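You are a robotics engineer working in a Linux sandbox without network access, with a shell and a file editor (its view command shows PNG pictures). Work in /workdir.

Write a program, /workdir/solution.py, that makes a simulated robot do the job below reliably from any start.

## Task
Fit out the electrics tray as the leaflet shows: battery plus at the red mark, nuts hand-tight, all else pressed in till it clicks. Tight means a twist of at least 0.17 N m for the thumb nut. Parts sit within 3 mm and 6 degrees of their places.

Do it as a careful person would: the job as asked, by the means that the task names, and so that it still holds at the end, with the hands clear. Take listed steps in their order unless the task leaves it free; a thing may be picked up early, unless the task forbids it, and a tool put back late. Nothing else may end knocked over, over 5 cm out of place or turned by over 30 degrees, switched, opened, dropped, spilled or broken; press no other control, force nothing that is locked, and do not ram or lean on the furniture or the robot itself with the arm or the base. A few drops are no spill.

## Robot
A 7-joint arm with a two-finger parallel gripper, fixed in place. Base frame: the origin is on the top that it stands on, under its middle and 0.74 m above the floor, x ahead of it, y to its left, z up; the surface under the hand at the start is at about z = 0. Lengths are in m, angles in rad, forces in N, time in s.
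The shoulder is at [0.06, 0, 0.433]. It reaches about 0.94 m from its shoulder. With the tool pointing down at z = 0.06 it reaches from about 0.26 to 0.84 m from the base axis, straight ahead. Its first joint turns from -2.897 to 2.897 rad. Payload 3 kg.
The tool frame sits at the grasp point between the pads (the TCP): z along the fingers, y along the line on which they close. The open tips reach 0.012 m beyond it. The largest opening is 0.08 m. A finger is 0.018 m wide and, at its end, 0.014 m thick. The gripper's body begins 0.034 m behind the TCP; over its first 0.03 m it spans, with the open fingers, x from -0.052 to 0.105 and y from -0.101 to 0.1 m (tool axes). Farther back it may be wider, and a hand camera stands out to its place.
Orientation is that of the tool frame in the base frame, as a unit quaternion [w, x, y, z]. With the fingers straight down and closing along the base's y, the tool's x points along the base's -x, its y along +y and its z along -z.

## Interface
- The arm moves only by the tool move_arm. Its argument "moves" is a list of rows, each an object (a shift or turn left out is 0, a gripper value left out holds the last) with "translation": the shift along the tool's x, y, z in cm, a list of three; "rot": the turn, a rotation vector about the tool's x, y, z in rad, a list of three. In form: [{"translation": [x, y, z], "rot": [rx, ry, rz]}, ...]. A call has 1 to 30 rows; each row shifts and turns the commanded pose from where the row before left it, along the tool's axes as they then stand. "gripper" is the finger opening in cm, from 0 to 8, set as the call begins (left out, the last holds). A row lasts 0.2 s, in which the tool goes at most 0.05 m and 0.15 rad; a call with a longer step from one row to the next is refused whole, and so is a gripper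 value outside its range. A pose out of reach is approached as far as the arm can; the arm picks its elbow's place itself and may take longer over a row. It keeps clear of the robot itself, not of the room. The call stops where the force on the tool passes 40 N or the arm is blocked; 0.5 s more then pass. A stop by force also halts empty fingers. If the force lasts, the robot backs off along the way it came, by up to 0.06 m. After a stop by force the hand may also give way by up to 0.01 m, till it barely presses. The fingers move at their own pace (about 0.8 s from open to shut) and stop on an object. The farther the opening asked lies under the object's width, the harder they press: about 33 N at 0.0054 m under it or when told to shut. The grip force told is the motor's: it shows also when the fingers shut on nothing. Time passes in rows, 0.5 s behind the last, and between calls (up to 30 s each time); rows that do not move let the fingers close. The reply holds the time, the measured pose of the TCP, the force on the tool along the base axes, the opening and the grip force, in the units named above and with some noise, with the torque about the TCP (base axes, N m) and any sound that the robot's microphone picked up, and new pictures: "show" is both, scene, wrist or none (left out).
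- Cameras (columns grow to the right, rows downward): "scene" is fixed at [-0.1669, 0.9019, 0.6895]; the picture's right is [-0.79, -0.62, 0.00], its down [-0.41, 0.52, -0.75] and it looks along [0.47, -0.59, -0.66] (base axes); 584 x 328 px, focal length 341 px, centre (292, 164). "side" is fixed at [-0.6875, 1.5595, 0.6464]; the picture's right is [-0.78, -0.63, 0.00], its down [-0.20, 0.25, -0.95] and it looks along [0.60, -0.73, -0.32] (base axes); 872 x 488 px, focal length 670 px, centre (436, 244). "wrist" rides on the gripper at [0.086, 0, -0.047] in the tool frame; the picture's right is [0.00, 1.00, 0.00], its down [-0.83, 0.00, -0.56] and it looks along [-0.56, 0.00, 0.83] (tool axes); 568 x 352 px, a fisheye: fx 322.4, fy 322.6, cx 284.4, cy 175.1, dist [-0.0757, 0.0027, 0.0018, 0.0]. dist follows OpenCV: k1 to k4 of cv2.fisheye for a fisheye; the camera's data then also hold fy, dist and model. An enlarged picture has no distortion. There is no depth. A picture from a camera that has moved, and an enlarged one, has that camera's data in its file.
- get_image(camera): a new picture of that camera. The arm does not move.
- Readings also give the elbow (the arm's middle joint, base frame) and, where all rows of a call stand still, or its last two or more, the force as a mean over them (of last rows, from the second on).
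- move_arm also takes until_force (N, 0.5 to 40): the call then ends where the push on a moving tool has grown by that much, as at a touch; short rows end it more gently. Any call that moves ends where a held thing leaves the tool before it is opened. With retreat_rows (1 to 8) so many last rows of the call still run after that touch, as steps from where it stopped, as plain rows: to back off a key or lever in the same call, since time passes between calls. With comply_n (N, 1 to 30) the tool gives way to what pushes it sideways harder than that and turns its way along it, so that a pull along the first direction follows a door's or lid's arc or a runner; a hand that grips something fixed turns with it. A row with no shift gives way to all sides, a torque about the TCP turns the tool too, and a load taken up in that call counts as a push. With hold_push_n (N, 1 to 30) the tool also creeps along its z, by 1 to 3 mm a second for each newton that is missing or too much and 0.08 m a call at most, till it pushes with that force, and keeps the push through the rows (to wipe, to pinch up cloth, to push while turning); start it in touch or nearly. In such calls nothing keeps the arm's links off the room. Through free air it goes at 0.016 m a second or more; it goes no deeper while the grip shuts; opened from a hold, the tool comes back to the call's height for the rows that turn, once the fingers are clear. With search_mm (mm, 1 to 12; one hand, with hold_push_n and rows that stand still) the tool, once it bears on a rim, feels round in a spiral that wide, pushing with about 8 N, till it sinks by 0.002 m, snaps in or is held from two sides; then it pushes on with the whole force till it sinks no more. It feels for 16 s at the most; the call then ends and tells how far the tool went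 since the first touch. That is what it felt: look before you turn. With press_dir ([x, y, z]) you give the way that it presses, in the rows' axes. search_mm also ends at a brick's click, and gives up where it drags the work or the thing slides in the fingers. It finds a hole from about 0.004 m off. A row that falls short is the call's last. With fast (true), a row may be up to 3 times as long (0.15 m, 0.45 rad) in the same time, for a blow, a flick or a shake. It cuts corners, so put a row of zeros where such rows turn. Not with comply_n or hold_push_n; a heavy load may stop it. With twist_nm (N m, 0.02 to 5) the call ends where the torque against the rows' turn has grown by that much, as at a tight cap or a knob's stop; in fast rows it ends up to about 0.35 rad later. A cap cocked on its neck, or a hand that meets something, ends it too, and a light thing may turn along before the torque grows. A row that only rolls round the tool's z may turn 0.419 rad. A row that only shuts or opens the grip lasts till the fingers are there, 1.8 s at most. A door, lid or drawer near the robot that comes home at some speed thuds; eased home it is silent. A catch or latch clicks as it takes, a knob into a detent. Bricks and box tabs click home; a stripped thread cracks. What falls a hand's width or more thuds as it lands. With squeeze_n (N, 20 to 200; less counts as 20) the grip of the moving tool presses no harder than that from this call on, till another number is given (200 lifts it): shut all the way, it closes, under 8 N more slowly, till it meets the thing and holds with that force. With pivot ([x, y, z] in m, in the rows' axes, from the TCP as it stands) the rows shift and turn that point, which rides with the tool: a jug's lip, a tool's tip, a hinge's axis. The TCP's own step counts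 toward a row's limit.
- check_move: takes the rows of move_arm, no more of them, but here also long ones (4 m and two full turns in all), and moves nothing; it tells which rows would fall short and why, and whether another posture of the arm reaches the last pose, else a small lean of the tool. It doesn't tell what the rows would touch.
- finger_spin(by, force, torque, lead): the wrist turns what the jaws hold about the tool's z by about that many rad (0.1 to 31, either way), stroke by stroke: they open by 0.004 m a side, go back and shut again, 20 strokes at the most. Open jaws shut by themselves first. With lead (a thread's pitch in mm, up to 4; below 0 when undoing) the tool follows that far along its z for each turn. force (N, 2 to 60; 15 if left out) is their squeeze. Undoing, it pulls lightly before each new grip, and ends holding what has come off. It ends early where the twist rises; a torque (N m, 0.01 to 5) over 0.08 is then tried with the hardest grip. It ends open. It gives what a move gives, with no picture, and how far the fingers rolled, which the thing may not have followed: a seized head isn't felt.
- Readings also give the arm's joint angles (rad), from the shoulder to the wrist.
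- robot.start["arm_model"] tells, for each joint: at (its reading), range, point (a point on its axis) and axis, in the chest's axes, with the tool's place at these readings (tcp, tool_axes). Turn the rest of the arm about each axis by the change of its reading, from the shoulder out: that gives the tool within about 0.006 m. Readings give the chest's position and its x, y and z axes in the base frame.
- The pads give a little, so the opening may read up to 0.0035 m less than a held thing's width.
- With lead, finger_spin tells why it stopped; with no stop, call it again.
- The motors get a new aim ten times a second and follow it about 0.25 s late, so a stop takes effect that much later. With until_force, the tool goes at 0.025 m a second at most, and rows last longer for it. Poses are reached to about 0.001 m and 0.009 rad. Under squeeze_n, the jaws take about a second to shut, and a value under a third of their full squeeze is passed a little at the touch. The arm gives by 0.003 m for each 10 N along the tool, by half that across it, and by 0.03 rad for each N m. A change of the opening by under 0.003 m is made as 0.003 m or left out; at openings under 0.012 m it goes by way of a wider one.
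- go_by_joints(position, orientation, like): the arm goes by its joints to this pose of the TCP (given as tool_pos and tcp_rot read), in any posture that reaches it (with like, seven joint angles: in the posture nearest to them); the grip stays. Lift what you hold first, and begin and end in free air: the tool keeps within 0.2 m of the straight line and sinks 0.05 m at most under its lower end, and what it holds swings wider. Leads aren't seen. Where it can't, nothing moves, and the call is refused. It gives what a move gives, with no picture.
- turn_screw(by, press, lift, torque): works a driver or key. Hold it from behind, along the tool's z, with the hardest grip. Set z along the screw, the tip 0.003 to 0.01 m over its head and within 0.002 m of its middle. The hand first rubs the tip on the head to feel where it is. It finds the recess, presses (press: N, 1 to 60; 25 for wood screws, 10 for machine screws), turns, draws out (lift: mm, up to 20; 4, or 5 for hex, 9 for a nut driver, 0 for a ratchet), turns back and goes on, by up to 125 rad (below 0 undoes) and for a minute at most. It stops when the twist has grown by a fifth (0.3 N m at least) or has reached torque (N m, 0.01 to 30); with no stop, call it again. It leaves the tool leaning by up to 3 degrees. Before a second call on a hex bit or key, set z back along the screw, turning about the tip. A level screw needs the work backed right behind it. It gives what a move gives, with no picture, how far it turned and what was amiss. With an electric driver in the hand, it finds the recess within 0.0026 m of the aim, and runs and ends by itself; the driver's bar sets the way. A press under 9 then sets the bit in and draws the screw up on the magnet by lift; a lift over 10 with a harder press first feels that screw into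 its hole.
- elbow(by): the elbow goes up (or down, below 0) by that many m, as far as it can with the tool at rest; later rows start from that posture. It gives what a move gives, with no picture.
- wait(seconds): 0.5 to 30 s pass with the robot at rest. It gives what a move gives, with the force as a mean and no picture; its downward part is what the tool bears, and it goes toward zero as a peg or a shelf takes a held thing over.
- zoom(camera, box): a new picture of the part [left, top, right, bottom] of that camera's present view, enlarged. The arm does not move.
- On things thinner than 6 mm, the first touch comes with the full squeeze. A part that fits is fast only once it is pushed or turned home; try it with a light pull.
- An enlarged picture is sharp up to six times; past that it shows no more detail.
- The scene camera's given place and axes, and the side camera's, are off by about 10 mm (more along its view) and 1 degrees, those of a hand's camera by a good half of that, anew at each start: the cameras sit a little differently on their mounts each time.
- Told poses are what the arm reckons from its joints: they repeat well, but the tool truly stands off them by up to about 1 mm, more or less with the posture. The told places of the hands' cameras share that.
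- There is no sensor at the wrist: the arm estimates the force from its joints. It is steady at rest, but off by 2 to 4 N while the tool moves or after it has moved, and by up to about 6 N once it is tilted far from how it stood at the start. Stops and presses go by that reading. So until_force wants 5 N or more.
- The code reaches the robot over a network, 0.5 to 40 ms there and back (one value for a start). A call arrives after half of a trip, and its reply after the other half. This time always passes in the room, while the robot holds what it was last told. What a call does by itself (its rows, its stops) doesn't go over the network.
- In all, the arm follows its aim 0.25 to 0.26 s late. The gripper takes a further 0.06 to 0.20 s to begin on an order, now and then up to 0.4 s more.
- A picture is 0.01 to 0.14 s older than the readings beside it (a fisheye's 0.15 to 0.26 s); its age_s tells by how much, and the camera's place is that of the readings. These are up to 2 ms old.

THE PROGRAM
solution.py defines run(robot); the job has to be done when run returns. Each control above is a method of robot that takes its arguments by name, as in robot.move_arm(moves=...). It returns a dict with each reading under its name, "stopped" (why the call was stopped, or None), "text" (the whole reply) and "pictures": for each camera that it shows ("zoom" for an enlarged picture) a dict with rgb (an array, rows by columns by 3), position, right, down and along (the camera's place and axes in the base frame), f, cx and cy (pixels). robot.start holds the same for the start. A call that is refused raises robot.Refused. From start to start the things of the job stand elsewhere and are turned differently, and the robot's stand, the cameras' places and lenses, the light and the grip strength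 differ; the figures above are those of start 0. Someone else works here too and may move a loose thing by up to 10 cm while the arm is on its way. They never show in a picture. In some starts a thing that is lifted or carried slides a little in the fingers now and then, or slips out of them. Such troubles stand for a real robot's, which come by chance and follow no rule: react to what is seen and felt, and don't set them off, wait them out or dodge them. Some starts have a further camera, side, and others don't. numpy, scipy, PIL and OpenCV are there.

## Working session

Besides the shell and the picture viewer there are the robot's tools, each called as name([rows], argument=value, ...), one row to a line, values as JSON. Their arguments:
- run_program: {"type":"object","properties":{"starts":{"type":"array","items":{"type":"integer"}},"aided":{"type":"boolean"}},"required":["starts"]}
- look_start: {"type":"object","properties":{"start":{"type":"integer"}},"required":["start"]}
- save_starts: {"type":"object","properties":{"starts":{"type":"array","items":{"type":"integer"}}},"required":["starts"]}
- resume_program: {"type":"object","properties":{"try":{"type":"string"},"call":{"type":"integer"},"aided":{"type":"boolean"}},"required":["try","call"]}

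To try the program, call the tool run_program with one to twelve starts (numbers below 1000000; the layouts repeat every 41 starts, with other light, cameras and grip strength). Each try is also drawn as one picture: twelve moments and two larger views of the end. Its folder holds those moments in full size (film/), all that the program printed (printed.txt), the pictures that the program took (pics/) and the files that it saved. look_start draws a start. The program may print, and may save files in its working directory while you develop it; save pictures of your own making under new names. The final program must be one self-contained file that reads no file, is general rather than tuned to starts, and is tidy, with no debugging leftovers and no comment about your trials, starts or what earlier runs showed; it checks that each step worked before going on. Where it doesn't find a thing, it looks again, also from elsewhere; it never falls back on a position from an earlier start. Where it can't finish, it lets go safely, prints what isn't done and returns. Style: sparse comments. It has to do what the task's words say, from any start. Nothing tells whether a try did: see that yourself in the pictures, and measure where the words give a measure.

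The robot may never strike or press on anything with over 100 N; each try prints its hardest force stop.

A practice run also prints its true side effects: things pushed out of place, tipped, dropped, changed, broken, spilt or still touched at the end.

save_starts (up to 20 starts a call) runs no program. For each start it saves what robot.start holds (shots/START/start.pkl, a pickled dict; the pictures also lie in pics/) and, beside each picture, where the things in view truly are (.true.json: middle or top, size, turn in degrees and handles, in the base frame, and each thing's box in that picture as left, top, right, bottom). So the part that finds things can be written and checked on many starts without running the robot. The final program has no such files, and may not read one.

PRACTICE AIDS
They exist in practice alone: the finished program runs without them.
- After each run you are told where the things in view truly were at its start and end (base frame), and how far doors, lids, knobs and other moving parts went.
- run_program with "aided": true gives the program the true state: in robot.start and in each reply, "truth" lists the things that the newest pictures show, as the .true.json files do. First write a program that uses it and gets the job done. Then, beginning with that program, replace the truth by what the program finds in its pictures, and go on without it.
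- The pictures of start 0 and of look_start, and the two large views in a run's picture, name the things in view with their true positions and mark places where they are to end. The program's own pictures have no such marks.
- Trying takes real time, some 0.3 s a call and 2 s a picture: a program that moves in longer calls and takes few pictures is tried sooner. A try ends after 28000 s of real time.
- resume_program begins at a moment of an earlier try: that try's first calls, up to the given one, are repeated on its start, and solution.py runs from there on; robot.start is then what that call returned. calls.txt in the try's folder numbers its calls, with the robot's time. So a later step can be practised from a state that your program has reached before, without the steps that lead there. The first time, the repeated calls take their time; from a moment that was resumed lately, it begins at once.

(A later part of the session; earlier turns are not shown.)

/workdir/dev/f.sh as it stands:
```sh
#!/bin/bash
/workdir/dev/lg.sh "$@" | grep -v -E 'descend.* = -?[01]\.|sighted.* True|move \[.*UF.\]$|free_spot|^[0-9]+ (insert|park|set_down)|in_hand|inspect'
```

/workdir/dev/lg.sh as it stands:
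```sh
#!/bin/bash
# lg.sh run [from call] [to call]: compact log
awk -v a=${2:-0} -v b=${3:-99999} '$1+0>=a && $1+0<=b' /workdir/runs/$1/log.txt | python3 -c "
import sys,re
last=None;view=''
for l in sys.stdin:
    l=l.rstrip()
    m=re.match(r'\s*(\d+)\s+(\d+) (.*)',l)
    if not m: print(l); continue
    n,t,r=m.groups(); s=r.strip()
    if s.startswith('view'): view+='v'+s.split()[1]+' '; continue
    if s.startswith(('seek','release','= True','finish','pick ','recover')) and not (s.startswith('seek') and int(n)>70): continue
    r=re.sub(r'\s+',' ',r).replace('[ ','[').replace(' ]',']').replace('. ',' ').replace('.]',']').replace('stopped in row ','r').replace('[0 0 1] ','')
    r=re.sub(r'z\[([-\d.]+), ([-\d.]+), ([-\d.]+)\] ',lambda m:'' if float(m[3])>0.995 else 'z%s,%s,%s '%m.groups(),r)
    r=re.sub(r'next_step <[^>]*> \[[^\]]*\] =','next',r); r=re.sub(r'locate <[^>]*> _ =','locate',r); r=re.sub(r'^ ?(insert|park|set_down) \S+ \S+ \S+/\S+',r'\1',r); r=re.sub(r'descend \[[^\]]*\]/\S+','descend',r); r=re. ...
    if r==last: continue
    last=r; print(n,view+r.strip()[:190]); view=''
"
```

```bash
cd /workdir; dev/f.sh 044_start49 | cut -c1-200 | head -230
```

```text
0 SEGMENT 3
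56 ###### [15 A fuse -68]
56 helper_for <15 A fuse [317.7 47.6 11.9]> = <10 A fuse [241.7 -10 18.5]> (5s cpu)
56 next (2.1 10 A fuse P=[241.7 -10 35.8]/y-269,t0 Lever323^0 w5 )
66 pry <15 A fuse [317.7 47.6 11.9]>
70 v13 !refused go_by_joints it found no way there; nothing moved [0.4, 0.4, -0.25, 2.7, 2.15, 0.09, -1.95] [-0.37, 0.33, -0.05, 2.82, -1.49, 0.08, -3.09]
74 v14 locate ([317.7 48 11.4] z0.91,-0.41,0.0 0.78 R) ERR[0.7 0 -0.6] tilt 89/90
74 ending <10 A fuse None> 5.00 [10 A fuse 323] = (0.8 Lever323^0 )
96 v16 v17 locate ([314.5 41.8 18.3] z0.86,-0.5,-0.0 0.75 R) ERR[0.5 -0.2 -0.7] tilt 90/90
96 ending <10 A fuse None> 5.12 [10 A fuse -48] = (0.1 Seat-48^0 )
97 go_b [229.5 103.7 138.3] F [0.1 0.6 -1] w0.0 ['heard: thud', 'stopped: the held thing left the tool']
97 !insert Trouble the arm was stopped on its way
97 hunt <10 A fuse None>
107 v18 v19 seek 10 A fuse ([235.1 101.1 11.4] z-1.0,0.07,-0.0 0.92 R) 0s
107 next (11.1 15 A fuse P=[317.5 40 35.5]/y-30,t0 floor w5 ) (4s cpu)
121 !refused go_by_joints it found no way there; nothing moved [-0.12, 0.36, -0.32, 2.78, -1.76, -0.11, -2.84] [-0.09, 0.07, 0.74, 2.75, -0.24, 0.36, -2.2]
121 !refused go_by_joints it found no way there; nothing moved [-0.12, 0.36, -0.32, 2.78, -1.76, -0.11, -2.84] [0.24, 0.07, 0.35, 2.75, -0.35, 0.28, -2.16]
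121 !refused go_by_joints it found no way there; nothing moved [-0.12, 0.36, -0.32, 2.78, -1.76, -0.11, -2.84] [0.37, 0.26, 0.15, 2.69, -0.68, 0.17, -1.9]
121 !refused go_by_joints it found no way there; nothing moved [-0.12, 0.36, -0.32, 2.78, -1.76, -0.11, -2.84] [0.65, 0.0, 0.0, 2.1, -0.88, -0.01, -1.69]
121 !refused go_by_joints it found no way there; nothing moved [-0.12, 0.36, -0.32, 2.78, -1.76, -0.11, -2.84] [0.28, -0.21, 0.38, 2.76, 0.0, 0.53, -2.43]
121 !refused go_by_joints it found no way there; nothing moved [-0.12, 0.36, -0.32, 2.78, -1.76, -0.11, -2.84] [0.65, -0.45, 0.0, 2.4, -0.88, -0.01, -1.69]
121 !refused go_by_joints it found no way there; nothing moved [-0.12, 0.36, -0.32, 2.78, -1.76, -0.11, -2.84] [0.32, -0.44, 0.33, 2.66, 0.09, 0.86, -2.52]
121 !refused go_by_joints it found no way there; nothing moved [-0.12, 0.36, -0.32, 2.78, -1.76, -0.11, -2.84] [-0.12, 0.0, 0.0, 2.1, 0.0, 1.1, -2.84]
132 next (3.5 15 A fuse P=[-192.2 -165.1 17.3]/y-157,t50 Seat-68^0 w5 )
154 drive = 9.23
163 drive = 0.33
168 v25 sighted False ([-68.2 -47.2 34.5] 0.81 R) ERR[-0.2 0.8 -0.5] tilt 0/1 HIDDEN moved 1.4
174 v26 v27 locate ([-68.1 -47.8 34.8] 0.86 R) ERR[-0.1 0.2 -0.2] tilt 0/1
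174 ###### [30 A fuse -8]
174 next (8.7 30 A fuse P=[292.9 19 22.9]/y-93,t0 floor w19 )
188 !pick Trouble the fingers missed the 30 A fuse
195 v29 v30 locate ([299.6 24.4 11.4] z-1.0,0.1,-0.0 0.92 R) ERR[0.6 0.4 -0.6] tilt 90/90
195 next (8.8 30 A fuse P=[299 18.7 22.9]/y84,t0 floor w19 )
206 move [298.7 18.5 26.2] F [0.6 1.8 2.9] w0.0 ['r1: the force on the tool passed its limit at 40 N (the readings are from after the stop)']
210 !pick Trouble the fingers missed the 30 A fuse
217 v32 v33 locate ([310.2 21.9 11.3] z-1.0,0.09,0.0 0.89 R) ERR[0.2 -0.1 -0.7] tilt 89/90
217 next (11.4 30 A fuse P=[309.7 16.1 22.3]/y-95,t-5 floor w19 )
221 play _ = 0.33
227 descend 5.30 = 4.86
228 !pick Trouble the fingers met something beside the 30 A fuse
235 v35 v36 locate ([310.4 21.9 11.5] z-1.0,0.09,-0.0 0.89 R) ERR[0.4 -0.1 -0.5] tilt 90/90
235 next (12.7 30 A fuse P=[310.2 19.1 25.5]/y85,t-15 floor w19 )
236 !refused go_by_joints it found no way there; nothing moved [0.29, 0.34, -0.12, 2.79, 2.07, 0.13, -2.85] [1.36, 0.31, -1.07, 2.92, 2.4, 0.24, -1.97]
241 play _ = -0.70
248 !pick Trouble the fingers missed the 30 A fuse
254 v38 v39 locate ([315.6 21.5 11.3] z-1.0,0.08,0.0 0.90 R) ERR[0.6 -0.5 -0.7] tilt 89/90
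254 next (12.9 30 A fuse P=[303.6 30.2 22.1]/y-38,t0 floor w25 SKEW)
267 !pick Trouble the fingers missed the 30 A fuse
273 v41 v42 locate ([325.5 14.1 11.8] z-0.97,-0.26,-0.0 0.81 R) ERR[1.5 0.1 -0.2] tilt 90/90
273 next_step <5 A fuse [344 23.6 11.4]> None 1 = (10.0 5 A fuse P=[355.2 26.4 22.8]/y14,t0 floor w19 )
273 next (17.6 5 A fuse P=[355.2 26.4 22.8]/y14,t0 floor w19 )
277 v43 sighted 5 A fuse False ([344.8 25.1 11.4] z-0.22,0.98,-0.0 0.40 R) ERR[0.8 6.1 -0.6] tilt 90/90 moved 2.0
277 = False
277 next_step <5 A fuse [344 23.6 11.4]> None 1 = (10.0 5 A fuse P=[355.2 26.4 22.8]/y14,t0 floor w19 )
277 next (17.6 5 A fuse P=[355.2 26.4 22.8]/y14,t0 floor w19 )
283 v44 v45 locate ([346.4 18.3 11.4] z-0.24,0.97,-0.0 0.86 R) ERR[2.4 -0.7 -0.6] tilt 90/90
283 next_step <5 A fuse [346.4 18.3 11.4]> None 1 = (9.0 5 A fuse P=[354.8 20.4 22.8]/y13,t0 floor w19 )
283 next (16.7 5 A fuse P=[354.8 20.4 22.8]/y13,t0 floor w19 )
287 play _ = 0.65
305 next (9.6 30 A fuse P=[324.2 19.7 22.4]/y-254,t-5 floor w19 )
310 play _ = -1.19
312 descend 4.67 = 12.45
313 !pick Trouble the fingers met something beside the 30 A fuse
313 ###### [20 A fuse -28]
319 v49 v50 locate ([404.8 108.9 2.6] z0.27,-0.96,-0.0 0.68 R) ERR[0.8 -0.1 -0.4] tilt 90/90
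322 v51 locate ([404.2 108.8 2.6] z0.27,-0.96,-0.0 0.65 R) ERR[0.2 -0.2 -0.4] tilt 90/90
322 next (5.8 20 A fuse P=[405.1 105.4 14.3]/y-254,t0 floor w19 )
343 next (3.9 20 A fuse P=[-187.3 -160.2 15.5]/y-179,t45 Slot-98^3 w19 )
373 v56 v57 locate ([-98.9 -48.2 34] z0.43,-0.0,0.9 0.73 R) ERR[1.1 2.8 0] tilt 25/26
373 next (1.8 20 A fuse P=[-97.3 -48.2 52.3]/y-180,t-25 Seat-28^0 w19 )
394 drive = 1.84
404 drive = 10.55
415 drive = -0.47
420 ###### [10 A fuse -48]
427 v63 v64 locate ([179.7 -11.1 18.2] 0.63 R) ERR[1.7 2.9 0.2] tilt 5/0
430 v65 locate ([179.6 -11.2 18.1] 0.63 R) ERR[1.6 2.8 0.1] tilt 5/0
430 next (1.3 10 A fuse P=[177.9 -11.1 36.3]/y-2,t5 Seat-48^0 w19 )
452 drive = -2.09
457 ###### [10 A fuse -88]
457 next_step <regulator [265.9 114.9 28.1]> None 1 = (3.8 regulator P=[265.9 114.9 37.8]/y-103,t0 floor w42 )
457 next (8.3 regulator P=[265.9 114.9 37.8]/y-103,t0 floor w42 )
482 next (6.6 10 A fuse P=[234.2 101.1 24.1]/y-183,t15 floor w19 )
487 v71 sighted 10 A fuse False ([235.2 101.7 11.4] z-1.0,0.09,0.0 0.43 R) ERR[1.2 4.7 -0.6] tilt 89/90 moved 0.9
487 = False
494 v72 v73 locate ([235 96.5 11.9] z-1.0,0.08,-0.0 0.86 R) ERR[1 -0.5 -0.1] tilt 90/90
494 next (7.0 10 A fuse P=[234.1 96.6 24.6]/y-184,t10 floor w19 )
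499 play _ = -1.00
510 go_b [82.5 117.1 147.8] F [0.1 2.2 0.4] w0.0 ['heard: thud', 'stopped: the held thing left the tool']
510 !set_down Trouble the arm was stopped on its way
510 hunt <10 A fuse None>
520 v75 v76 seek 10 A fuse ([88.3 120.5 11.1] z-0.99,0.17,0.0 0.86 R) 0s
520 next (7.8 10 A fuse P=[88.3 120.5 22.6]/y80,t0 floor w19 )
542 next (3.8 10 A fuse P=[-202.9 -46.9 24.8]/y-112,t50 Slot180^2 w19 )
547 play _ = 0.43
567 descend = 6.38
568 = False
568 ending <10 A fuse None> 19.05 [10 A fuse -88] = (5.7 Slot211^3 )
579 descend = 5.44
580 = False
580 ending <10 A fuse None> 19.03 [10 A fuse -88] = (6.1 Slot-98^4 )
599 v83 v84 locate ([-97.5 -48.2 34.3] z0.3,0.0,0.96 0.83 R) ERR[2.5 1.8 0.3] tilt 17/26
599 next (1.4 10 A fuse P=[-98.7 -48.2 51.8]/y-179,t-15 Seat-88^0 w19 )
618 drive = 1.44
629 drive = -0.70
634 ###### [5 A fuse -108]
634 next (3.0 5 A fuse P=[436.9 187.5 15.5]/y-247,t45 Slot335^3 w19 )
656 descend = 5.15
657 = False
657 ending <5 A fuse None> 19.01 [5 A fuse -108] = (5.4 Slot180^1 )
669 descend = 7.11
670 = False
670 ending <5 A fuse None> 19.00 [5 A fuse -108] = (5.4 Slot211^1 )
678 descend = 7.29
679 = False
679 ending <5 A fuse None> 19.03 None = (14.1 floor )
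692 next (4.0 5 A fuse P=[-247.8 -83 24.5]/y-157,t45 Slot335^2 w19 )
716 descend = 6.97
717 = False
717 ending <5 A fuse None> 19.01 [5 A fuse -108] = (9.6 Slot335^1 )
725 descend = 8.02
726 = False
726 ending <5 A fuse None> 19.07 [5 A fuse -108] = (10.3 Slot180^3 )
735 descend = 4.79
736 = False
736 ending <5 A fuse None> 19.08 None = (15.6 floor )
749 next (6.0 5 A fuse P=[-245.3 -81.7 24.6]/y22,t-30 Slot335^5 w19 )
763 go_b [278.1 79.5 117.4] F [-0.7 0.1 1.6] w0.0 ['heard: thud', 'stopped: the held thing left the tool']
763 !park Trouble the arm was stopped on its way
763 hunt <5 A fuse None>
771 v100 v101 seek 5 A fuse ([238.8 75.6 10.4] z-0.47,-0.88,0.0 0.78 R) 2s
771 next (14.2 5 A fuse P=[231.2 79.7 21.9]/y-208,t0 floor w19 )
776 play _ = -0.80
793 next (5.3 5 A fuse P=[437.3 187.2 15.8]/y-247,t50 Slot242^3 w19 )
804 !refused go_by_joints it found no way there; nothing moved [-0.17, 0.87, -0.02, 1.91, -0.47, 1.19, -0.23] [0.35, 0.11, -0.4, 2.91, 1.35, 0.65, -2.92]
804 !refused go_by_joints it found no way there; nothing moved [-0.17, 0.87, -0.02, 1.91, -0.47, 1.19, -0.23] [0.33, 0.25, -0.38, 2.95, 1.58, 0.68, -3.2]
813 descend = 4.27
823 v106 v107 locate ([240 -13.9 17.4] 0.89 free) ERR[-0 1.1 -0.6] tilt 4/16
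823 next (1.3 5 A fuse P=[233.7 -13.7 33.8]/y0,t-5 Seat-108^0 w19 )
843 move [-111 -48.7 50.4] F [-4.2 -2.8 16.8] w17.6 ['heard: snap']
843 drive = -1.81
848 v110 sighted False ([-106 -47.8 34.5] 0.43 R) ERR[4 2.2 0.5] tilt 0/0 moved 2.2
855 v111 v112 locate ([-110.1 -47.8 33.8] 0.93 R) ERR[-0.1 2.2 -0.2] tilt 0/0
855 ###### [30 A fuse -8]
862 v113 v114 locate ([325.7 14.4 11.5] z-0.96,-0.26,-0.0 0.85 R) ERR[1.7 -0.6 -0.5] tilt 90/90
862 next (9.4 30 A fuse P=[324.2 20 22.4]/y-254,t-5 floor w19 )
866 play _ = -1.28
869 descend 5.30 = 12.42
870 !pick Trouble the fingers met something beside the 30 A fuse
876 v116 v117 locate ([325.7 14.2 11.4] z-0.96,-0.26,-0.0 0.91 R) ERR[1.7 -0.8 -0.6] tilt 90/90
876 next (9.6 30 A fuse P=[324.2 19.8 23]/y-74,t5 floor w19 )
880 play _ = 0.97
882 move [323.7 19.5 35.2] F [-0.9 0.8 2.5] w22.0 ['r5: the force on the tool passed its limit at 40 N (the readings are from after the stop)']
882 descend 4.67 = 12.27
883 !pick Trouble the fingers met something beside the 30 A fuse
889 v119 v120 locate ([325.6 14.6 11.4] z-0.96,-0.27,0.0 0.82 R) ERR[1.6 -0.4 -0.6] tilt 89/90
889 next (12.9 30 A fuse P=[324.1 20.2 21.6]/y-74,t0 floor w19 )
894 play _ = 0.99
897 descend 5.30 = 14.29
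898 !pick Trouble the fingers met something beside the 30 A fuse
904 v122 v123 locate ([325.6 14.6 11.6] z-0.96,-0.27,0.0 0.82 R) ERR[1.6 -0.4 -0.4] tilt 89/90
904 next (13.0 30 A fuse P=[324 20.2 23]/y-254,t0 floor w19 )
909 play _ = -1.10
911 descend 4.03 = 12.27
912 !pick Trouble the fingers met something beside the 30 A fuse
918 v125 v126 locate ([325.7 14.2 11.4] z-0.96,-0.26,-0.0 0.91 R) ERR[1.7 -0.8 -0.6] tilt 90/90
918 next (15.2 30 A fuse P=[323.4 22.6 23.6]/y-74,t-15 floor w19 )
922 = False
922 next (14.7 30 A fuse P=[324 18.5 24.6]/y-252,t-20 floor w19 )
927 = False
927 next (13.4 30 A fuse P=[324.9 18.4 24.6]/y-254,t-20 floor w19 )
931 play _ = -1.01
935 descend 4.67 = 8.10
936 !pick Trouble the fingers met something beside the 30 A fuse
942 v130 v131 locate ([325.8 14.2 11.4] z-0.96,-0.26,-0.0 0.92 R) ERR[1.8 -0.8 -0.6] tilt 90/90
942 next (15.1 30 A fuse P=[323.5 22.6 23.5]/y-74,t-15 floor w19 )
946 = False
946 next (15.2 30 A fuse P=[322.1 21.7 23.5]/y-74,t-15 floor w19 )
950 = False
950 next (14.6 30 A fuse P=[324.1 18.4 24.6]/y-73,t20 floor w19 )
955 play _ = 0.97
959 descend 4.67 = 9.28
960 !pick Trouble the fingers met something beside the 30 A fuse
967 v135 v136 locate ([325.6 14.6 11.6] z-0.96,-0.26,0.0 0.82 R) ERR[1.6 -0.4 -0.4] tilt 89/90
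967 next (16.6 30 A fuse P=[323.3 23 23.7]/y-74,t-15 floor w19 )
972 = False
972 next_step <relay [253.8 51.6 28.4]> None 1 = (4.0 relay P=[254.3 51.5 44]/y89,t15 floor w30 )
972 next (13.6 relay P=[254.3 51.5 44]/y89,t15 floor w30 )
977 v138 sighted relay False ([254.2 52.4 28.4] 0.28 R) ERR[1.2 6.4 0.4] tilt 2/0 moved 1.5
977 = False
977 next_step <relay [253.8 51.6 28.4]> None 1 = (4.0 relay P=[254.3 51.5 44]/y89,t15 floor w30 )
977 next (13.6 relay P=[254.3 51.5 44]/y89,t15 floor w30 )
984 v139 v140 locate ([255.2 46.7 27.4] 0.72 R) ERR[2.2 0.7 -0.6] tilt 0/0
984 next_step <relay [255.2 46.7 27.4]> None 1 = (3.9 relay P=[255.2 46.7 41.8]/y-269,t15 floor w30 )
984 next (13.5 relay P=[255.2 46.7 41.8]/y-269,t15 floor w30 ) (3s cpu)
1008 next (11.6 30 A fuse P=[322 20.9 25.4]/y-254,t40 floor w19 )
1013 play _ = -0.99
1017 descend 4.67 = 2.21
1019 move [323.4 20 29.7] F [-2.4 0.5 4.6] w7.6 ['r1: the force on the tool passed its limit at 40 N (the readings are from after the stop)']
1023 !pick Trouble the fingers missed the 30 A fuse
1030 v144 v145 locate ([343.4 12 10.9] z-0.79,-0.61,-0.0 0.91 R) ERR[1.4 -0 -1.1] tilt 90/90
1030 next (7.9 30 A fuse P=[344.8 13 21.7]/y-142,t0 floor w19 )
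1034 = False
1034 next (9.8 30 A fuse P=[338.3 6.8 22.7]/y-119,t0 floor w23 SKEW)
1038 play _ = 0.00
1040 descend 4.00 = 12.17
1041 !pick Trouble the fingers met something beside the 30 A fuse
1047 v148 v149 locate ([343.4 12 10.9] z-0.79,-0.61,-0.0 0.90 R) ERR[1.4 0 -1.1] tilt 90/90
1047 next (7.9 30 A fuse P=[344.8 13 21.6]/y37,t0 floor w19 )
1051 play _ = -0.02
1054 descend 4.78 = 14.23
1055 !pick Trouble the fingers met something beside the 30 A fuse
1062 v151 v152 locate ([342.6 12.4 12.2] z-0.8,-0.6,-0.0 0.80 R) ERR[0.6 0.4 0.2] tilt 90/90
1062 next (10.2 30 A fuse P=[338.1 6.5 24]/y59,t0 floor w23 SKEW) (3s cpu)
1069 descend 4.00 = 12.49
1070 !pick Trouble the fingers met something beside the 30 A fuse
1076 v154 v155 locate ([343.1 12.5 13.7] z-0.79,-0.61,0.0 0.76 free) ERR[1.1 0.5 1.7] tilt 89/90
1076 next (10.0 30 A fuse P=[344.4 13.6 25.5]/y-142,t0 floor w19 ) (4s cpu)
1080 = False
1080 next (10.0 30 A fuse P=[337.6 23.8 24.7]/y-52,t5 floor w19 ) (4s cpu)
1093 go_b [-117.4 65.7 184.2] F [-1.3 0.1 -1.5] w0.0 ['heard: thud', 'stopped: the held thing left the tool']
1093 !set_down Trouble the arm was stopped on its way
1093 hunt <30 A fuse None>
1105 v158 v159 seek 30 A fuse ([-90.3 51.1 27.3] z0.99,-0.1,0.0 0.84 R) 0s
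1105 next (none) (3s cpu)
1111 v160 v161 locate ([-90.1 51 27.5] z0.99,-0.1,0.0 0.81 R) ERR[1.9 2 -0.5] tilt 89/90
1111 next (none) (3s cpu)
1117 v162 v163 locate ([-90.5 50.1 26.4] z0.99,-0.11,-0.0 0.92 R) ERR[1.5 1.1 -1.6] tilt 90/90
1117 next (none) (3s cpu)
1123 v164 v165 locate ([-89.9 50.8 27.8] z0.99,-0.1,0.0 0.80 R) ERR[2.1 1.8 -0.2] tilt 89/90
1123 next (none) (3s cpu)
```

```bash
cd /workdir; dev/f.sh 044_start104 | grep -v refused | cut -c1-170 | head -150
```

```text
0 SEGMENT 3
59 ###### [30 A fuse -8]
59 next (6.3 30 A fuse P=[347.7 78.4 24.6]/y-118,t45 Slot-98^3 w19 )
64 = False
64 next (8.1 30 A fuse P=[355.2 92.2 24.6]/y61,t45 floor w19 )
69 play _ = 0.43
89 next (4.1 30 A fuse P=[-57.4 -207 15.5]/y-67,t45 Slot-98^3 w19 )
102 move [-58.6 -207.3 49.5] F [-1.5 -2.6 -2.6] w0.0 ['r3: the held thing left the tool']
102 !pick Trouble the 30 A fuse slipped from the fingers
102 hunt <30 A fuse None>
113 v16 v17 seek 30 A fuse ([-29.2 -291.3 2.3] z-0.23,0.97,0.0 0.92 R) 0s
113 next (4.0 30 A fuse P=[-31.7 -280.3 15.4]/y-256,t45 Slot-98^3 w19 )
142 v20 v21 locate ([-97.5 -47.9 33.7] z0.43,-0.01,0.9 0.87 R) ERR[-0.6 -0.6 -0.3] tilt 25/26
142 next (1.8 30 A fuse P=[-96 -48 51.9]/y-1,t25 Seat-8^0 w19 )
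162 drive = 11.44
173 drive = 5.72
184 drive = 5.39
195 drive = 4.00
203 drive = -2.62
208 press <30 A fuse [-9.6 -47.6 34.5]> [30 A fuse -8]
216 = False
216 press <30 A fuse [-8.3 -47.8 34.5]> [30 A fuse -8]
225 = False
225 press <30 A fuse [-7.9 -47.7 34.5]> [30 A fuse -8]
236 = False
236 next (0.7 30 A fuse P=[-7.8 -47.8 51.8]/y-180,t0 Seat-8^0 w19 )
250 move [-9.7 -47.9 73.1] F [-0.8 -0.1 -3.7] w0.0 ['r2: the held thing left the tool']
251 !drive Trouble the 30 A fuse slipped from the fingers
251 !insert Trouble the 30 A fuse slipped from the fingers
251 hunt <30 A fuse None>
260 v34 v35 seek 30 A fuse ([24.7 -47.2 27.5] z-1.0,-0.01,-0.02 0.96 free) 0s
266 v36 v37 locate ([24.6 -47.1 27.4] z-1.0,0.0,-0.0 0.87 R) ERR[-0.1 -1.1 -0.6] tilt 90/90
266 next (5.8 30 A fuse P=[15.9 -47 39.9]/y0,t-20 Slot-98^5 w19 )
298 v40 v41 locate ([-97.8 -48.4 33.6] z0.43,-0.0,0.9 0.92 R) ERR[-0.9 -1 -0.4] tilt 25/26
298 next (1.9 30 A fuse P=[-96.3 -48.4 51.8]/y0,t25 Seat-8^0 w19 )
318 drive = -1.39
323 ###### [20 A fuse -28]
330 v45 v46 locate ([364.3 114.7 6.8] z0.85,-0.01,-0.52 0.86 free) ERR[0.1 -0.6 -0.2] tilt 121/123
330 next (6.0 20 A fuse P=[375.3 114.7 14.2]/y0,t5 floor w19 )
344 go_b [388.2 142.5 93.6] F [0.4 0 -1.2] w0.0 ['stopped: the held thing left the tool']
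344 !set_down Trouble the arm was stopped on its way
344 hunt <20 A fuse None>
354 v48 v49 seek 20 A fuse ([404.2 64.9 2.4] z0.9,-0.44,-0.0 0.92 R) 0s
354 next (4.1 20 A fuse P=[412 61.1 15]/y-205,t-20 Slot-98^5 w19 )
369 go_b [304 152.3 128.1] F [0.2 2.2 -4.2] w0.0 ['heard: thud, thud', 'stopped: the held thing left the tool']
369 !park Trouble the arm was stopped on its way
369 hunt <20 A fuse None>
379 v51 v52 seek 20 A fuse ([231.7 259.7 11.4] z-0.72,0.15,0.68 0.58 free) 4s
385 v53 v54 locate ([231.7 266.6 2.2] z-0.72,0.69,0.0 0.93 R) ERR[-0.2 -0.7 -0.8] tilt 89/90
385 next (11.7 20 A fuse P=[236.9 266.5 15.3]/y-9,t40 floor w25 SKEW)
402 !pick Trouble the fingers missed the 20 A fuse
412 v56 v57 locate ([221 271.7 2.5] z-1.0,-0.09,-0.0 0.71 R) ERR[-0.3 -0.5 -0.5] tilt 90/90
412 next (none)
418 v58 v59 locate ([220.7 271.8 2.4] z-1.0,-0.1,0.0 0.78 R) ERR[-0.6 -0.4 -0.6] tilt 89/90
418 next (none)
424 v60 v61 locate ([220.9 272.2 2.2] z-0.99,-0.1,-0.0 0.73 R) ERR[-0.5 -0 -0.8] tilt 90/90
424 next (none)
424 ###### [10 A fuse -48]
424 next (8.0 10 A fuse P=[159 -29.3 23]/y0,t-5 floor w19 )
446 next (3.9 10 A fuse P=[-63.5 -207.1 15.5]/y-112,t45 Slot-98^3 w19 )
479 v66 v67 locate ([-97.5 -47.7 33.7] z0.43,-0.01,0.9 0.88 R) ERR[0.1 -1 -0.3] tilt 25/26
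479 next (1.8 10 A fuse P=[-95.9 -47.7 51.9]/y0,t25 Seat-48^0 w19 )
499 drive = 4.34
510 drive = 4.87
520 drive = 0.06
525 ###### [15 A fuse -68]
525 next (6.8 15 A fuse P=[291.2 46.7 25.9]/y-186,t-30 Slot180^3 w19 )
531 v73 sighted 15 A fuse False ([284.5 47.6 11.3] z0.99,-0.13,-0.0 0.60 R) ERR[-1.2 -0.5 -0.7] tilt 90/90 HIDDEN moved 0.9
531 = False
537 v74 v75 locate ([285 47.6 11.1] z0.99,-0.12,0.0 0.91 R) ERR[-0.7 -0.5 -0.9] tilt 89/90
537 next (6.6 15 A fuse P=[291 46.9 25.8]/y-186,t-30 Slot180^3 w19 )
542 play _ = 0.29
546 descend 4.00 = 3.91
547 !pick Trouble the fingers met something beside the 15 A fuse
554 v77 v78 locate ([285 47.6 11.1] z0.99,-0.12,0.0 0.90 R) ERR[-0.7 -0.4 -0.9] tilt 89/90
554 next (8.4 15 A fuse P=[288.5 47.2 24.8]/y-6,t10 floor w19 )
559 play _ = -0.29
571 go_b [7.7 -10.1 126.6] F [0.2 1 -2.2] w0.0 ['stopped: the held thing left the tool']
571 !set_down Trouble the arm was stopped on its way
571 hunt <15 A fuse None>
581 v80 v81 seek 15 A fuse ([-19.3 -23.7 27.6] z-0.65,-0.76,0.0 0.94 R) 0s
581 next (none)
587 v82 v83 locate ([-19.5 -23.7 27.1] z-0.65,-0.76,-0.0 0.88 R) ERR[-0.4 -0.3 -0.9] tilt 90/90
587 next (none)
593 v84 v85 locate ([-19.5 -23.7 27.1] z-0.65,-0.76,-0.0 0.88 R) ERR[-0.4 -0.3 -0.9] tilt 90/90
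593 next (none)
599 v86 v87 locate ([-19.5 -23.7 27.1] z-0.65,-0.76,-0.0 0.88 R) ERR[-0.4 -0.3 -0.9] tilt 90/90
599 next (none)
599 ###### [10 A fuse -88]
599 next (6.2 10 A fuse P=[362 51.2 22.3]/y38,t0 floor w19 )
623 next (3.9 10 A fuse P=[-57.2 -207.4 15.5]/y-67,t45 Slot180^2 w19 )
651 v92 v93 locate ([179.5 -10.1 18.1] z-0.28,-0.0,0.96 0.88 R) ERR[-0.8 -1 0.1] tilt 16/16
651 next (1.2 10 A fuse P=[176.3 -10.2 35.6]/y0,t-15 Seat-88^0 w19 )
670 drive = 5.01
680 drive = 4.53
691 drive = 2.00
702 drive = 3.97
714 drive = 2.60
722 drive = 5.22
723 = False
723 ending <10 A fuse None> 19.15 [10 A fuse -88] = (0.8 Seat-88^0 )
732 drive = -1.02
737 ###### [5 A fuse -108]
737 next (10.9 5 A fuse P=[285.7 17.1 22.2]/y-82,t0 floor w25 SKEW)
743 play _ = -1.30
747 descend 4.78 = 8.94
748 !pick Trouble the fingers met something beside the 5 A fuse
754 v104 v105 locate ([286.2 11.6 11.2] z0.71,-0.7,-0.0 0.87 R) ERR[-0.9 -1.1 -0.8] tilt 90/90
754 next (14.6 5 A fuse P=[286 16.7 22]/y-258,t0 floor w25 SKEW)
762 descend 4.78 = 8.78
763 !pick Trouble the fingers met something beside the 5 A fuse
769 v107 v108 locate ([286.3 11.6 11.3] z0.71,-0.7,-0.0 0.88 R) ERR[-0.8 -1.1 -0.7] tilt 90/90
769 next (16.1 5 A fuse P=[283.6 20.6 22]/y-67,t0 floor w23 SKEW)
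773 play _ = -1.30
776 descend 4.78 = 13.82
777 !pick Trouble the fingers met something beside the 5 A fuse
784 v110 v111 locate ([286.1 11.7 11.5] z0.71,-0.7,0.0 0.91 R) ERR[-1 -1 -0.5] tilt 89/90
784 next (15.6 5 A fuse P=[283.4 20.6 22.2]/y-247,t0 floor w23 SKEW)
789 play _ = 1.01
793 descend 4.78 = 8.73
794 !pick Trouble the fingers met something beside the 5 A fuse
800 v113 v114 locate ([286.3 11.6 11.4] z0.71,-0.7,-0.0 0.86 R) ERR[-0.8 -1.1 -0.6] tilt 90/90
800 next (20.3 5 A fuse P=[286.1 16.7 23.1]/y-78,t0 floor w25 SKEW) (4s cpu)
812 ending <5 A fuse None> 19.14 [5 A fuse -108] = (12.3 floor )
823 next (3.4 5 A fuse P=[-87 -143.2 15.5]/y-157,t45 Slot211^2 w19 )
828 v118 sighted 5 A fuse False ([-77.5 -137.9 2.5] z-0.91,-0.41,0.0 0.22 R) ERR[-12.5 -3.6 -0.5] tilt 89/90 moved 1.6
828 = False
834 v119 v120 locate ([-66.1 -134.9 2.5] z-0.92,-0.4,0.0 0.90 R) ERR[-1.1 -0.6 -0.5] tilt 89/90
834 next (4.8 5 A fuse P=[-74.1 -138.4 15.6]/y23,t-30 Slot242^5 w19 )
838 play _ = -0.14
861 v123 v124 locate ([242.3 -9.9 17.9] z0.28,0.0,0.96 0.90 R) ERR[-0.2 -0.7 -0.1] tilt 16/16
861 next (1.4 5 A fuse P=[241.1 -9.9 35.4]/y-179,t-15 Seat-108^0 w19 )
883 drive = -0.85
888 ###### [20 A fuse -28]
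897 v128 v129 locate ([221 272 2.4] z-0.99,-0.11,0.0 0.75 R) ERR[-0.4 -0.3 -0.6] tilt 89/90
897 next (none) (4s cpu)
903 v130 v131 locate ([221.1 271.9 2.3] z-0.99,-0.11,0.0 0.73 R) ERR[-0.2 -0.3 -0.7] tilt 89/90
903 next (none) (4s cpu)
909 v132 v133 locate ([220.8 271.8 2.6] z-0.99,-0.11,-0.0 0.76 R) ERR[-0.5 -0.4 -0.4] tilt 90/90
909 next (none) (4s cpu)
915 v134 v135 locate ([220.9 271.9 2.6] z-0.99,-0.11,-0.0 0.75 R) ERR[-0.4 -0.3 -0.4] tilt 90/90
915 next (none)
921 v136 v137 locate ([220.8 271.9 2.6] z-0.99,-0.1,0.0 0.76 R) ERR[-0.5 -0.3 -0.4] tilt 89/90
921 next (none) (3s cpu)
927 v138 v139 locate ([220.9 272 2.4] z-0.99,-0.11,0.0 0.77 R) ERR[-0.4 -0.2 -0.6] tilt 89/90
927 next (none)
927 ###### [15 A fuse -68]
934 v140 v141 locate ([-19.4 -23.7 27.1] z-0.64,-0.77,-0.0 0.88 R) ERR[0.4 -1.1 -0.9] tilt 90/90
934 next (none)
940 v142 v143 locate ([-19.4 -23.7 27.1] z-0.64,-0.77,-0.0 0.87 R) ERR[0.4 -1 -0.9] tilt 90/90
```

```bash
cd /workdir; dev/f.sh 044_start79 | cut -c1-170 | awk '/refused/{n++; if(n>4) next} {print}' | head -130
```

```text
0 SEGMENT 3
56 ###### [30 A fuse -8]
56 next (6.5 30 A fuse P=[176.4 19.4 23.3]/y76,t0 floor w19 )
60 play _ = 0.30
82 next (3.9 30 A fuse P=[-263.3 -72.7 24.5]/y-247,t45 Slot-98^3 w19 )
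113 v16 v17 locate ([-97.4 -48 33.7] z0.43,-0.01,0.9 0.88 R) ERR[0.6 -0 -0.3] tilt 25/26
113 next (6.2 30 A fuse P=[-88.8 -48.2 49.2]/y-181,t0 Slot-78^1 w19 )
144 v20 v21 locate ([-78.3 -48.4 34.2] z0.15,-0.0,0.99 0.88 R) ERR[-1.3 0.6 0.2] tilt 8/0
144 next (2.3 30 A fuse P=[-75.6 -48.5 51.9]/y89,t8 Seat-8^0 w5 )
170 drive = 5.37
173 !refused go_by_joints it found no way there; nothing moved [0.76, 0.55, -0.3, 2.7, -2.23, -0.43, -0.45] [0.87, -0.15, -0.16, 2.95, 0.38, 0.68, -2.77]
173 !refused go_by_joints it found no way there; nothing moved [0.76, 0.55, -0.3, 2.7, -2.23, -0.43, -0.45] [0.39, 0.16, 0.3, 2.86, -0.4, 0.19, -2.07]
173 !refused go_by_joints it found no way there; nothing moved [0.76, 0.55, -0.3, 2.7, -2.23, -0.43, -0.45] [0.57, 0.31, 0.07, 2.81, -0.61, 0.09, -1.91]
173 !refused go_by_joints it found no way there; nothing moved [0.76, 0.55, -0.3, 2.7, -2.23, -0.43, -0.45] [0.34, -0.07, 0.46, 2.9, 0.03, 0.35, -2.39]
177 !insert Trouble the arm found no way to a place
177 ending <30 A fuse None> 5.09 [30 A fuse -8] = (6.5 Seat-8^0 )
182 !insert Trouble the arm found no way to a place
182 ending <30 A fuse None> 5.09 [30 A fuse -8] = (8.7 Slot-78^1 )
188 !park Trouble the arm found no way to a place
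188 ending <30 A fuse None> 5.09 [30 A fuse -8] = (8.8 Slot-58^1 )
191 go_b [-165.1 194.1 487.3] F [1.2 -0.8 -1.1] w0.0 ['heard: thud', 'stopped: the held thing left the tool']
191 !park Trouble the arm was stopped on its way
191 hunt <30 A fuse None>
203 v24 v25 seek 30 A fuse ([-229.2 205.5 2.2] z0.99,0.16,0.0 0.89 R) 0s
203 next (12.3 30 A fuse P=[-229.2 205.5 13.7]/y-80,t0 floor w19 ) (3s cpu)
229 next (5.6 30 A fuse P=[-283.2 -86.9 23.9]/y-112,t55 Slot-98^3 w19 ) (3s cpu)
260 v30 v31 locate ([-97.4 -48 33.7] z0.43,-0.01,0.9 0.87 R) ERR[0.6 0 -0.3] tilt 25/26
260 next (8.3 30 A fuse P=[-88.8 -48.2 49.3]/y-181,t0 Slot-78^1 w19 ) (3s cpu)
291 v34 v35 locate ([-78.5 -48.2 34.2] 0.90 R) ERR[-0.5 -0.2 0.2] tilt 0/0
291 next (1.9 30 A fuse P=[-78.5 -48.2 52.2]/y-269,t5 Seat-8^0 w5 )
310 drive = 9.72
322 drive = 10.03
334 move [-6.7 -49.5 52.3] F [-2.5 1.2 7.5] w3.8 ['heard: snap']
334 drive = -0.93
339 ###### [20 A fuse -28]
339 next (8.3 20 A fuse P=[-89.2 -146.9 14.3]/y-15,t-15 floor w19 ) (5s cpu)
362 next (3.6 20 A fuse P=[-265.9 -85.7 23.9]/y-134,t55 Slot-98^3 w19 ) (5s cpu)
367 v43 sighted 20 A fuse False ([-257.2 -80 11.5] z-0.73,-0.68,0.0 0.46 R) ERR[2.8 -4 -0.5] tilt 89/90 moved 2.7
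367 = False
373 v44 v45 locate ([-260.9 -76.3 11.5] z-0.72,-0.7,0.0 0.96 R) ERR[-0.9 -0.3 -0.5] tilt 89/90
373 next (3.7 20 A fuse P=[-269 -84.2 23.9]/y-135,t55 Slot-98^3 w19 ) (5s cpu)
402 v48 v49 locate ([-97.5 -48.2 33.6] z0.43,-0.01,0.9 0.84 R) ERR[0.5 -0.2 -0.4] tilt 25/26
402 next (5.6 20 A fuse P=[-100.8 -48.1 50.6]/y-1,t-10 Seat-28^0 w19 ) (5s cpu)
423 drive = -1.29
428 ###### [10 A fuse -48]
436 v53 v54 locate ([242 -10.1 18.1] 0.89 R) ERR[-0 -0.1 0.1] tilt 0/0
436 next (2.9 10 A fuse P=[251.5 -10 34.8]/y0,t10 Seat-48^0 w19 ) (4s cpu)
460 drive = 0.07
465 ###### [15 A fuse -68]
465 next (6.5 15 A fuse P=[386.9 38.1 14.9]/y-56,t-5 floor w19 )
470 play _ = -0.00
474 descend 4.25 = 7.74
475 !pick Trouble the fingers met something beside the 15 A fuse
482 v59 v60 locate ([386 39.3 2.8] z-0.55,0.84,0.0 0.93 R) ERR[0 -0.7 -0.2] tilt 89/90
482 next (6.5 15 A fuse P=[388.4 35.7 13.5]/y-236,t0 floor w19 )
486 play _ = 0.27
495 go_b [-234.1 -85.4 41.9] F [0.4 0.7 -0.5] w0.0 ['stopped: the held thing left the tool']
495 !set_down Trouble the arm was stopped on its way
495 hunt <15 A fuse None>
508 v62 v63 seek 15 A fuse ([-235 -84.4 12] z-0.7,0.71,-0.0 0.87 R) 0s
508 next (2.7 15 A fuse P=[-241.1 -78.3 25]/y-225,t45 Slot335^2 w19 )
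538 v66 v67 locate ([335.4 -10.2 18.1] z0.28,0.0,0.96 0.86 R) ERR[0.4 -0.2 0.1] tilt 16/16
538 next (1.4 15 A fuse P=[334.2 -10.2 35.6]/y0,t15 Seat-68^0 w19 )
561 drive = -1.10
566 ###### [10 A fuse -88]
566 next (4.7 10 A fuse P=[355.6 80.3 24.6]/y67,t-20 Slot-98^5 w19 )
600 v73 v74 locate ([-97.7 -47 33.6] z0.43,-0.0,0.9 0.84 R) ERR[0.3 0 -0.4] tilt 25/26
600 next (2.4 10 A fuse P=[-96.2 -47 51.5]/y-180,t-20 Seat-88^0 w19 )
627 drive = -0.29
632 ###### [5 A fuse -108]
632 next (none) (4s cpu)
640 v78 v79 locate ([228.4 11 11.5] z-0.85,-0.52,-0.0 0.95 R) ERR[0.4 -0 -0.5] tilt 90/90
640 next (none) (4s cpu)
646 v80 v81 locate ([228.3 11 11.4] z-0.85,-0.52,0.0 0.92 R) ERR[0.3 -0 -0.6] tilt 89/90
646 next (none) (4s cpu)
652 v82 v83 locate ([228.3 11 11.4] z-0.85,-0.52,0.0 0.92 R) ERR[0.3 -0 -0.6] tilt 89/90
652 next (none) (4s cpu)
658 v84 v85 locate ([228.3 11 11.4] z-0.85,-0.52,0.0 0.92 R) ERR[0.3 -0 -0.6] tilt 89/90
658 next (none) (4s cpu)
664 v86 v87 locate ([228.3 11 11.4] z-0.85,-0.52,0.0 0.92 R) ERR[0.3 -0 -0.6] tilt 89/90
664 next (none) (4s cpu)
670 v88 v89 locate ([228.3 11 11.4] z-0.85,-0.52,0.0 0.92 R) ERR[0.3 -0 -0.6] tilt 89/90
670 next (none) (4s cpu)
676 v90 v91 locate ([228.3 11 11.4] z-0.85,-0.52,0.0 0.92 R) ERR[0.3 -0 -0.6] tilt 89/90
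676 next (none) (4s cpu)
682 v92 v93 locate ([228.3 11 11.4] z-0.85,-0.52,0.0 0.92 R) ERR[0.3 -0 -0.6] tilt 89/90
682 next (none) (4s cpu)
688 v94 v95 locate ([228.3 11 11.4] z-0.85,-0.52,0.0 0.92 R) ERR[0.3 -0 -0.6] tilt 89/90
688 next (none) (4s cpu)
694 v96 v97 locate ([228.3 11 11.4] z-0.85,-0.52,0.0 0.92 R) ERR[0.3 -0 -0.6] tilt 89/90
694 next (none) (4s cpu)
700 v98 v99 locate ([228.3 11 11.4] z-0.85,-0.52,0.0 0.92 R) ERR[0.3 -0 -0.6] tilt 89/90
700 next (none) (4s cpu)
706 v100 v101 locate ([228.3 11 11.4] z-0.85,-0.52,0.0 0.92 R) ERR[0.3 -0 -0.6] tilt 89/90
706 next (none) (4s cpu)
712 v102 v103 locate ([228.3 11 11.4] z-0.85,-0.52,-0.0 0.92 R) ERR[0.3 -0 -0.6] tilt 90/90
712 next (none) (4s cpu)
718 v104 v105 locate ([228.3 11 11.4] z-0.85,-0.52,0.0 0.92 R) ERR[0.3 -0 -0.6] tilt 89/90
718 next (none) (5s cpu)
724 v106 v107 locate ([228.3 11 11.4] z-0.85,-0.52,0.0 0.92 R) ERR[0.3 -0 -0.6] tilt 89/90
724 next (none) (5s cpu)
730 v108 v109 locate ([228.3 11 11.4] z-0.85,-0.52,0.0 0.92 R) ERR[0.3 -0 -0.6] tilt 89/90
730 next (none) (4s cpu)
736 v110 v111 locate ([228.3 11 11.4] z-0.85,-0.52,0.0 0.92 R) ERR[0.3 -0 -0.6] tilt 89/90
736 next (none) (4s cpu)
742 v112 v113 locate ([228.3 11 11.4] z-0.85,-0.52,0.0 0.92 R) ERR[0.3 -0 -0.6] tilt 89/90
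742 next (none) (4s cpu)
748 v114 v115 locate ([228.3 11 11.4] z-0.85,-0.52,0.0 0.92 R) ERR[0.3 -0 -0.6] tilt 89/90
748 next (none) (3s cpu)
754 v116 v117 locate ([228.3 11 11.4] z-0.85,-0.52,0.0 0.91 R) ERR[0.3 -0 -0.6] tilt 89/90
754 next (none) (4s cpu)
760 v118 v119 locate ([228.3 11 11.4] z-0.85,-0.52,0.0 0.92 R) ERR[0.3 -0 -0.6] tilt 89/90
760 next (none) (4s cpu)
766 v120 v121 locate ([228.3 11 11.4] z-0.85,-0.52,0.0 0.92 R) ERR[0.3 -0 -0.6] tilt 89/90
766 next (none) (4s cpu)
772 v122 v123 locate ([228.3 11 11.4] z-0.85,-0.52,0.0 0.92 R) ERR[0.3 -0 -0.6] tilt 89/90
772 next (none) (4s cpu)
778 v124 v125 locate ([228.3 11 11.4] z-0.85,-0.52,0.0 0.92 R) ERR[0.3 -0 -0.6] tilt 89/90
778 next (none) (3s cpu)
784 v126 v127 locate ([228.3 11 11.4] z-0.85,-0.52,0.0 0.92 R) ERR[0.3 -0 -0.6] tilt 89/90
784 next (none) (3s cpu)
790 v128 v129 locate ([228.3 11 11.4] z-0.85,-0.52,0.0 0.92 R) ERR[0.3 -0 -0.6] tilt 89/90
790 next (none) (3s cpu)
796 v130 v131 locate ([228.3 11 11.4] z-0.85,-0.52,0.0 0.92 R) ERR[0.3 -0 -0.6] tilt 89/90
796 next (none) (3s cpu)
802 v132 v133 locate ([228.3 11 11.4] z-0.85,-0.52,0.0 0.92 R) ERR[0.3 -0 -0.6] tilt 89/90
802 next (none) (3s cpu)
808 v134 v135 locate ([228.3 11 11.4] z-0.85,-0.52,0.0 0.92 R) ERR[0.3 -0 -0.6] tilt 89/90
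808 next (none) (3s cpu)
814 v136 v137 locate ([228.3 11 11.4] z-0.85,-0.52,0.0 0.92 R) ERR[0.3 -0 -0.6] tilt 89/90
```

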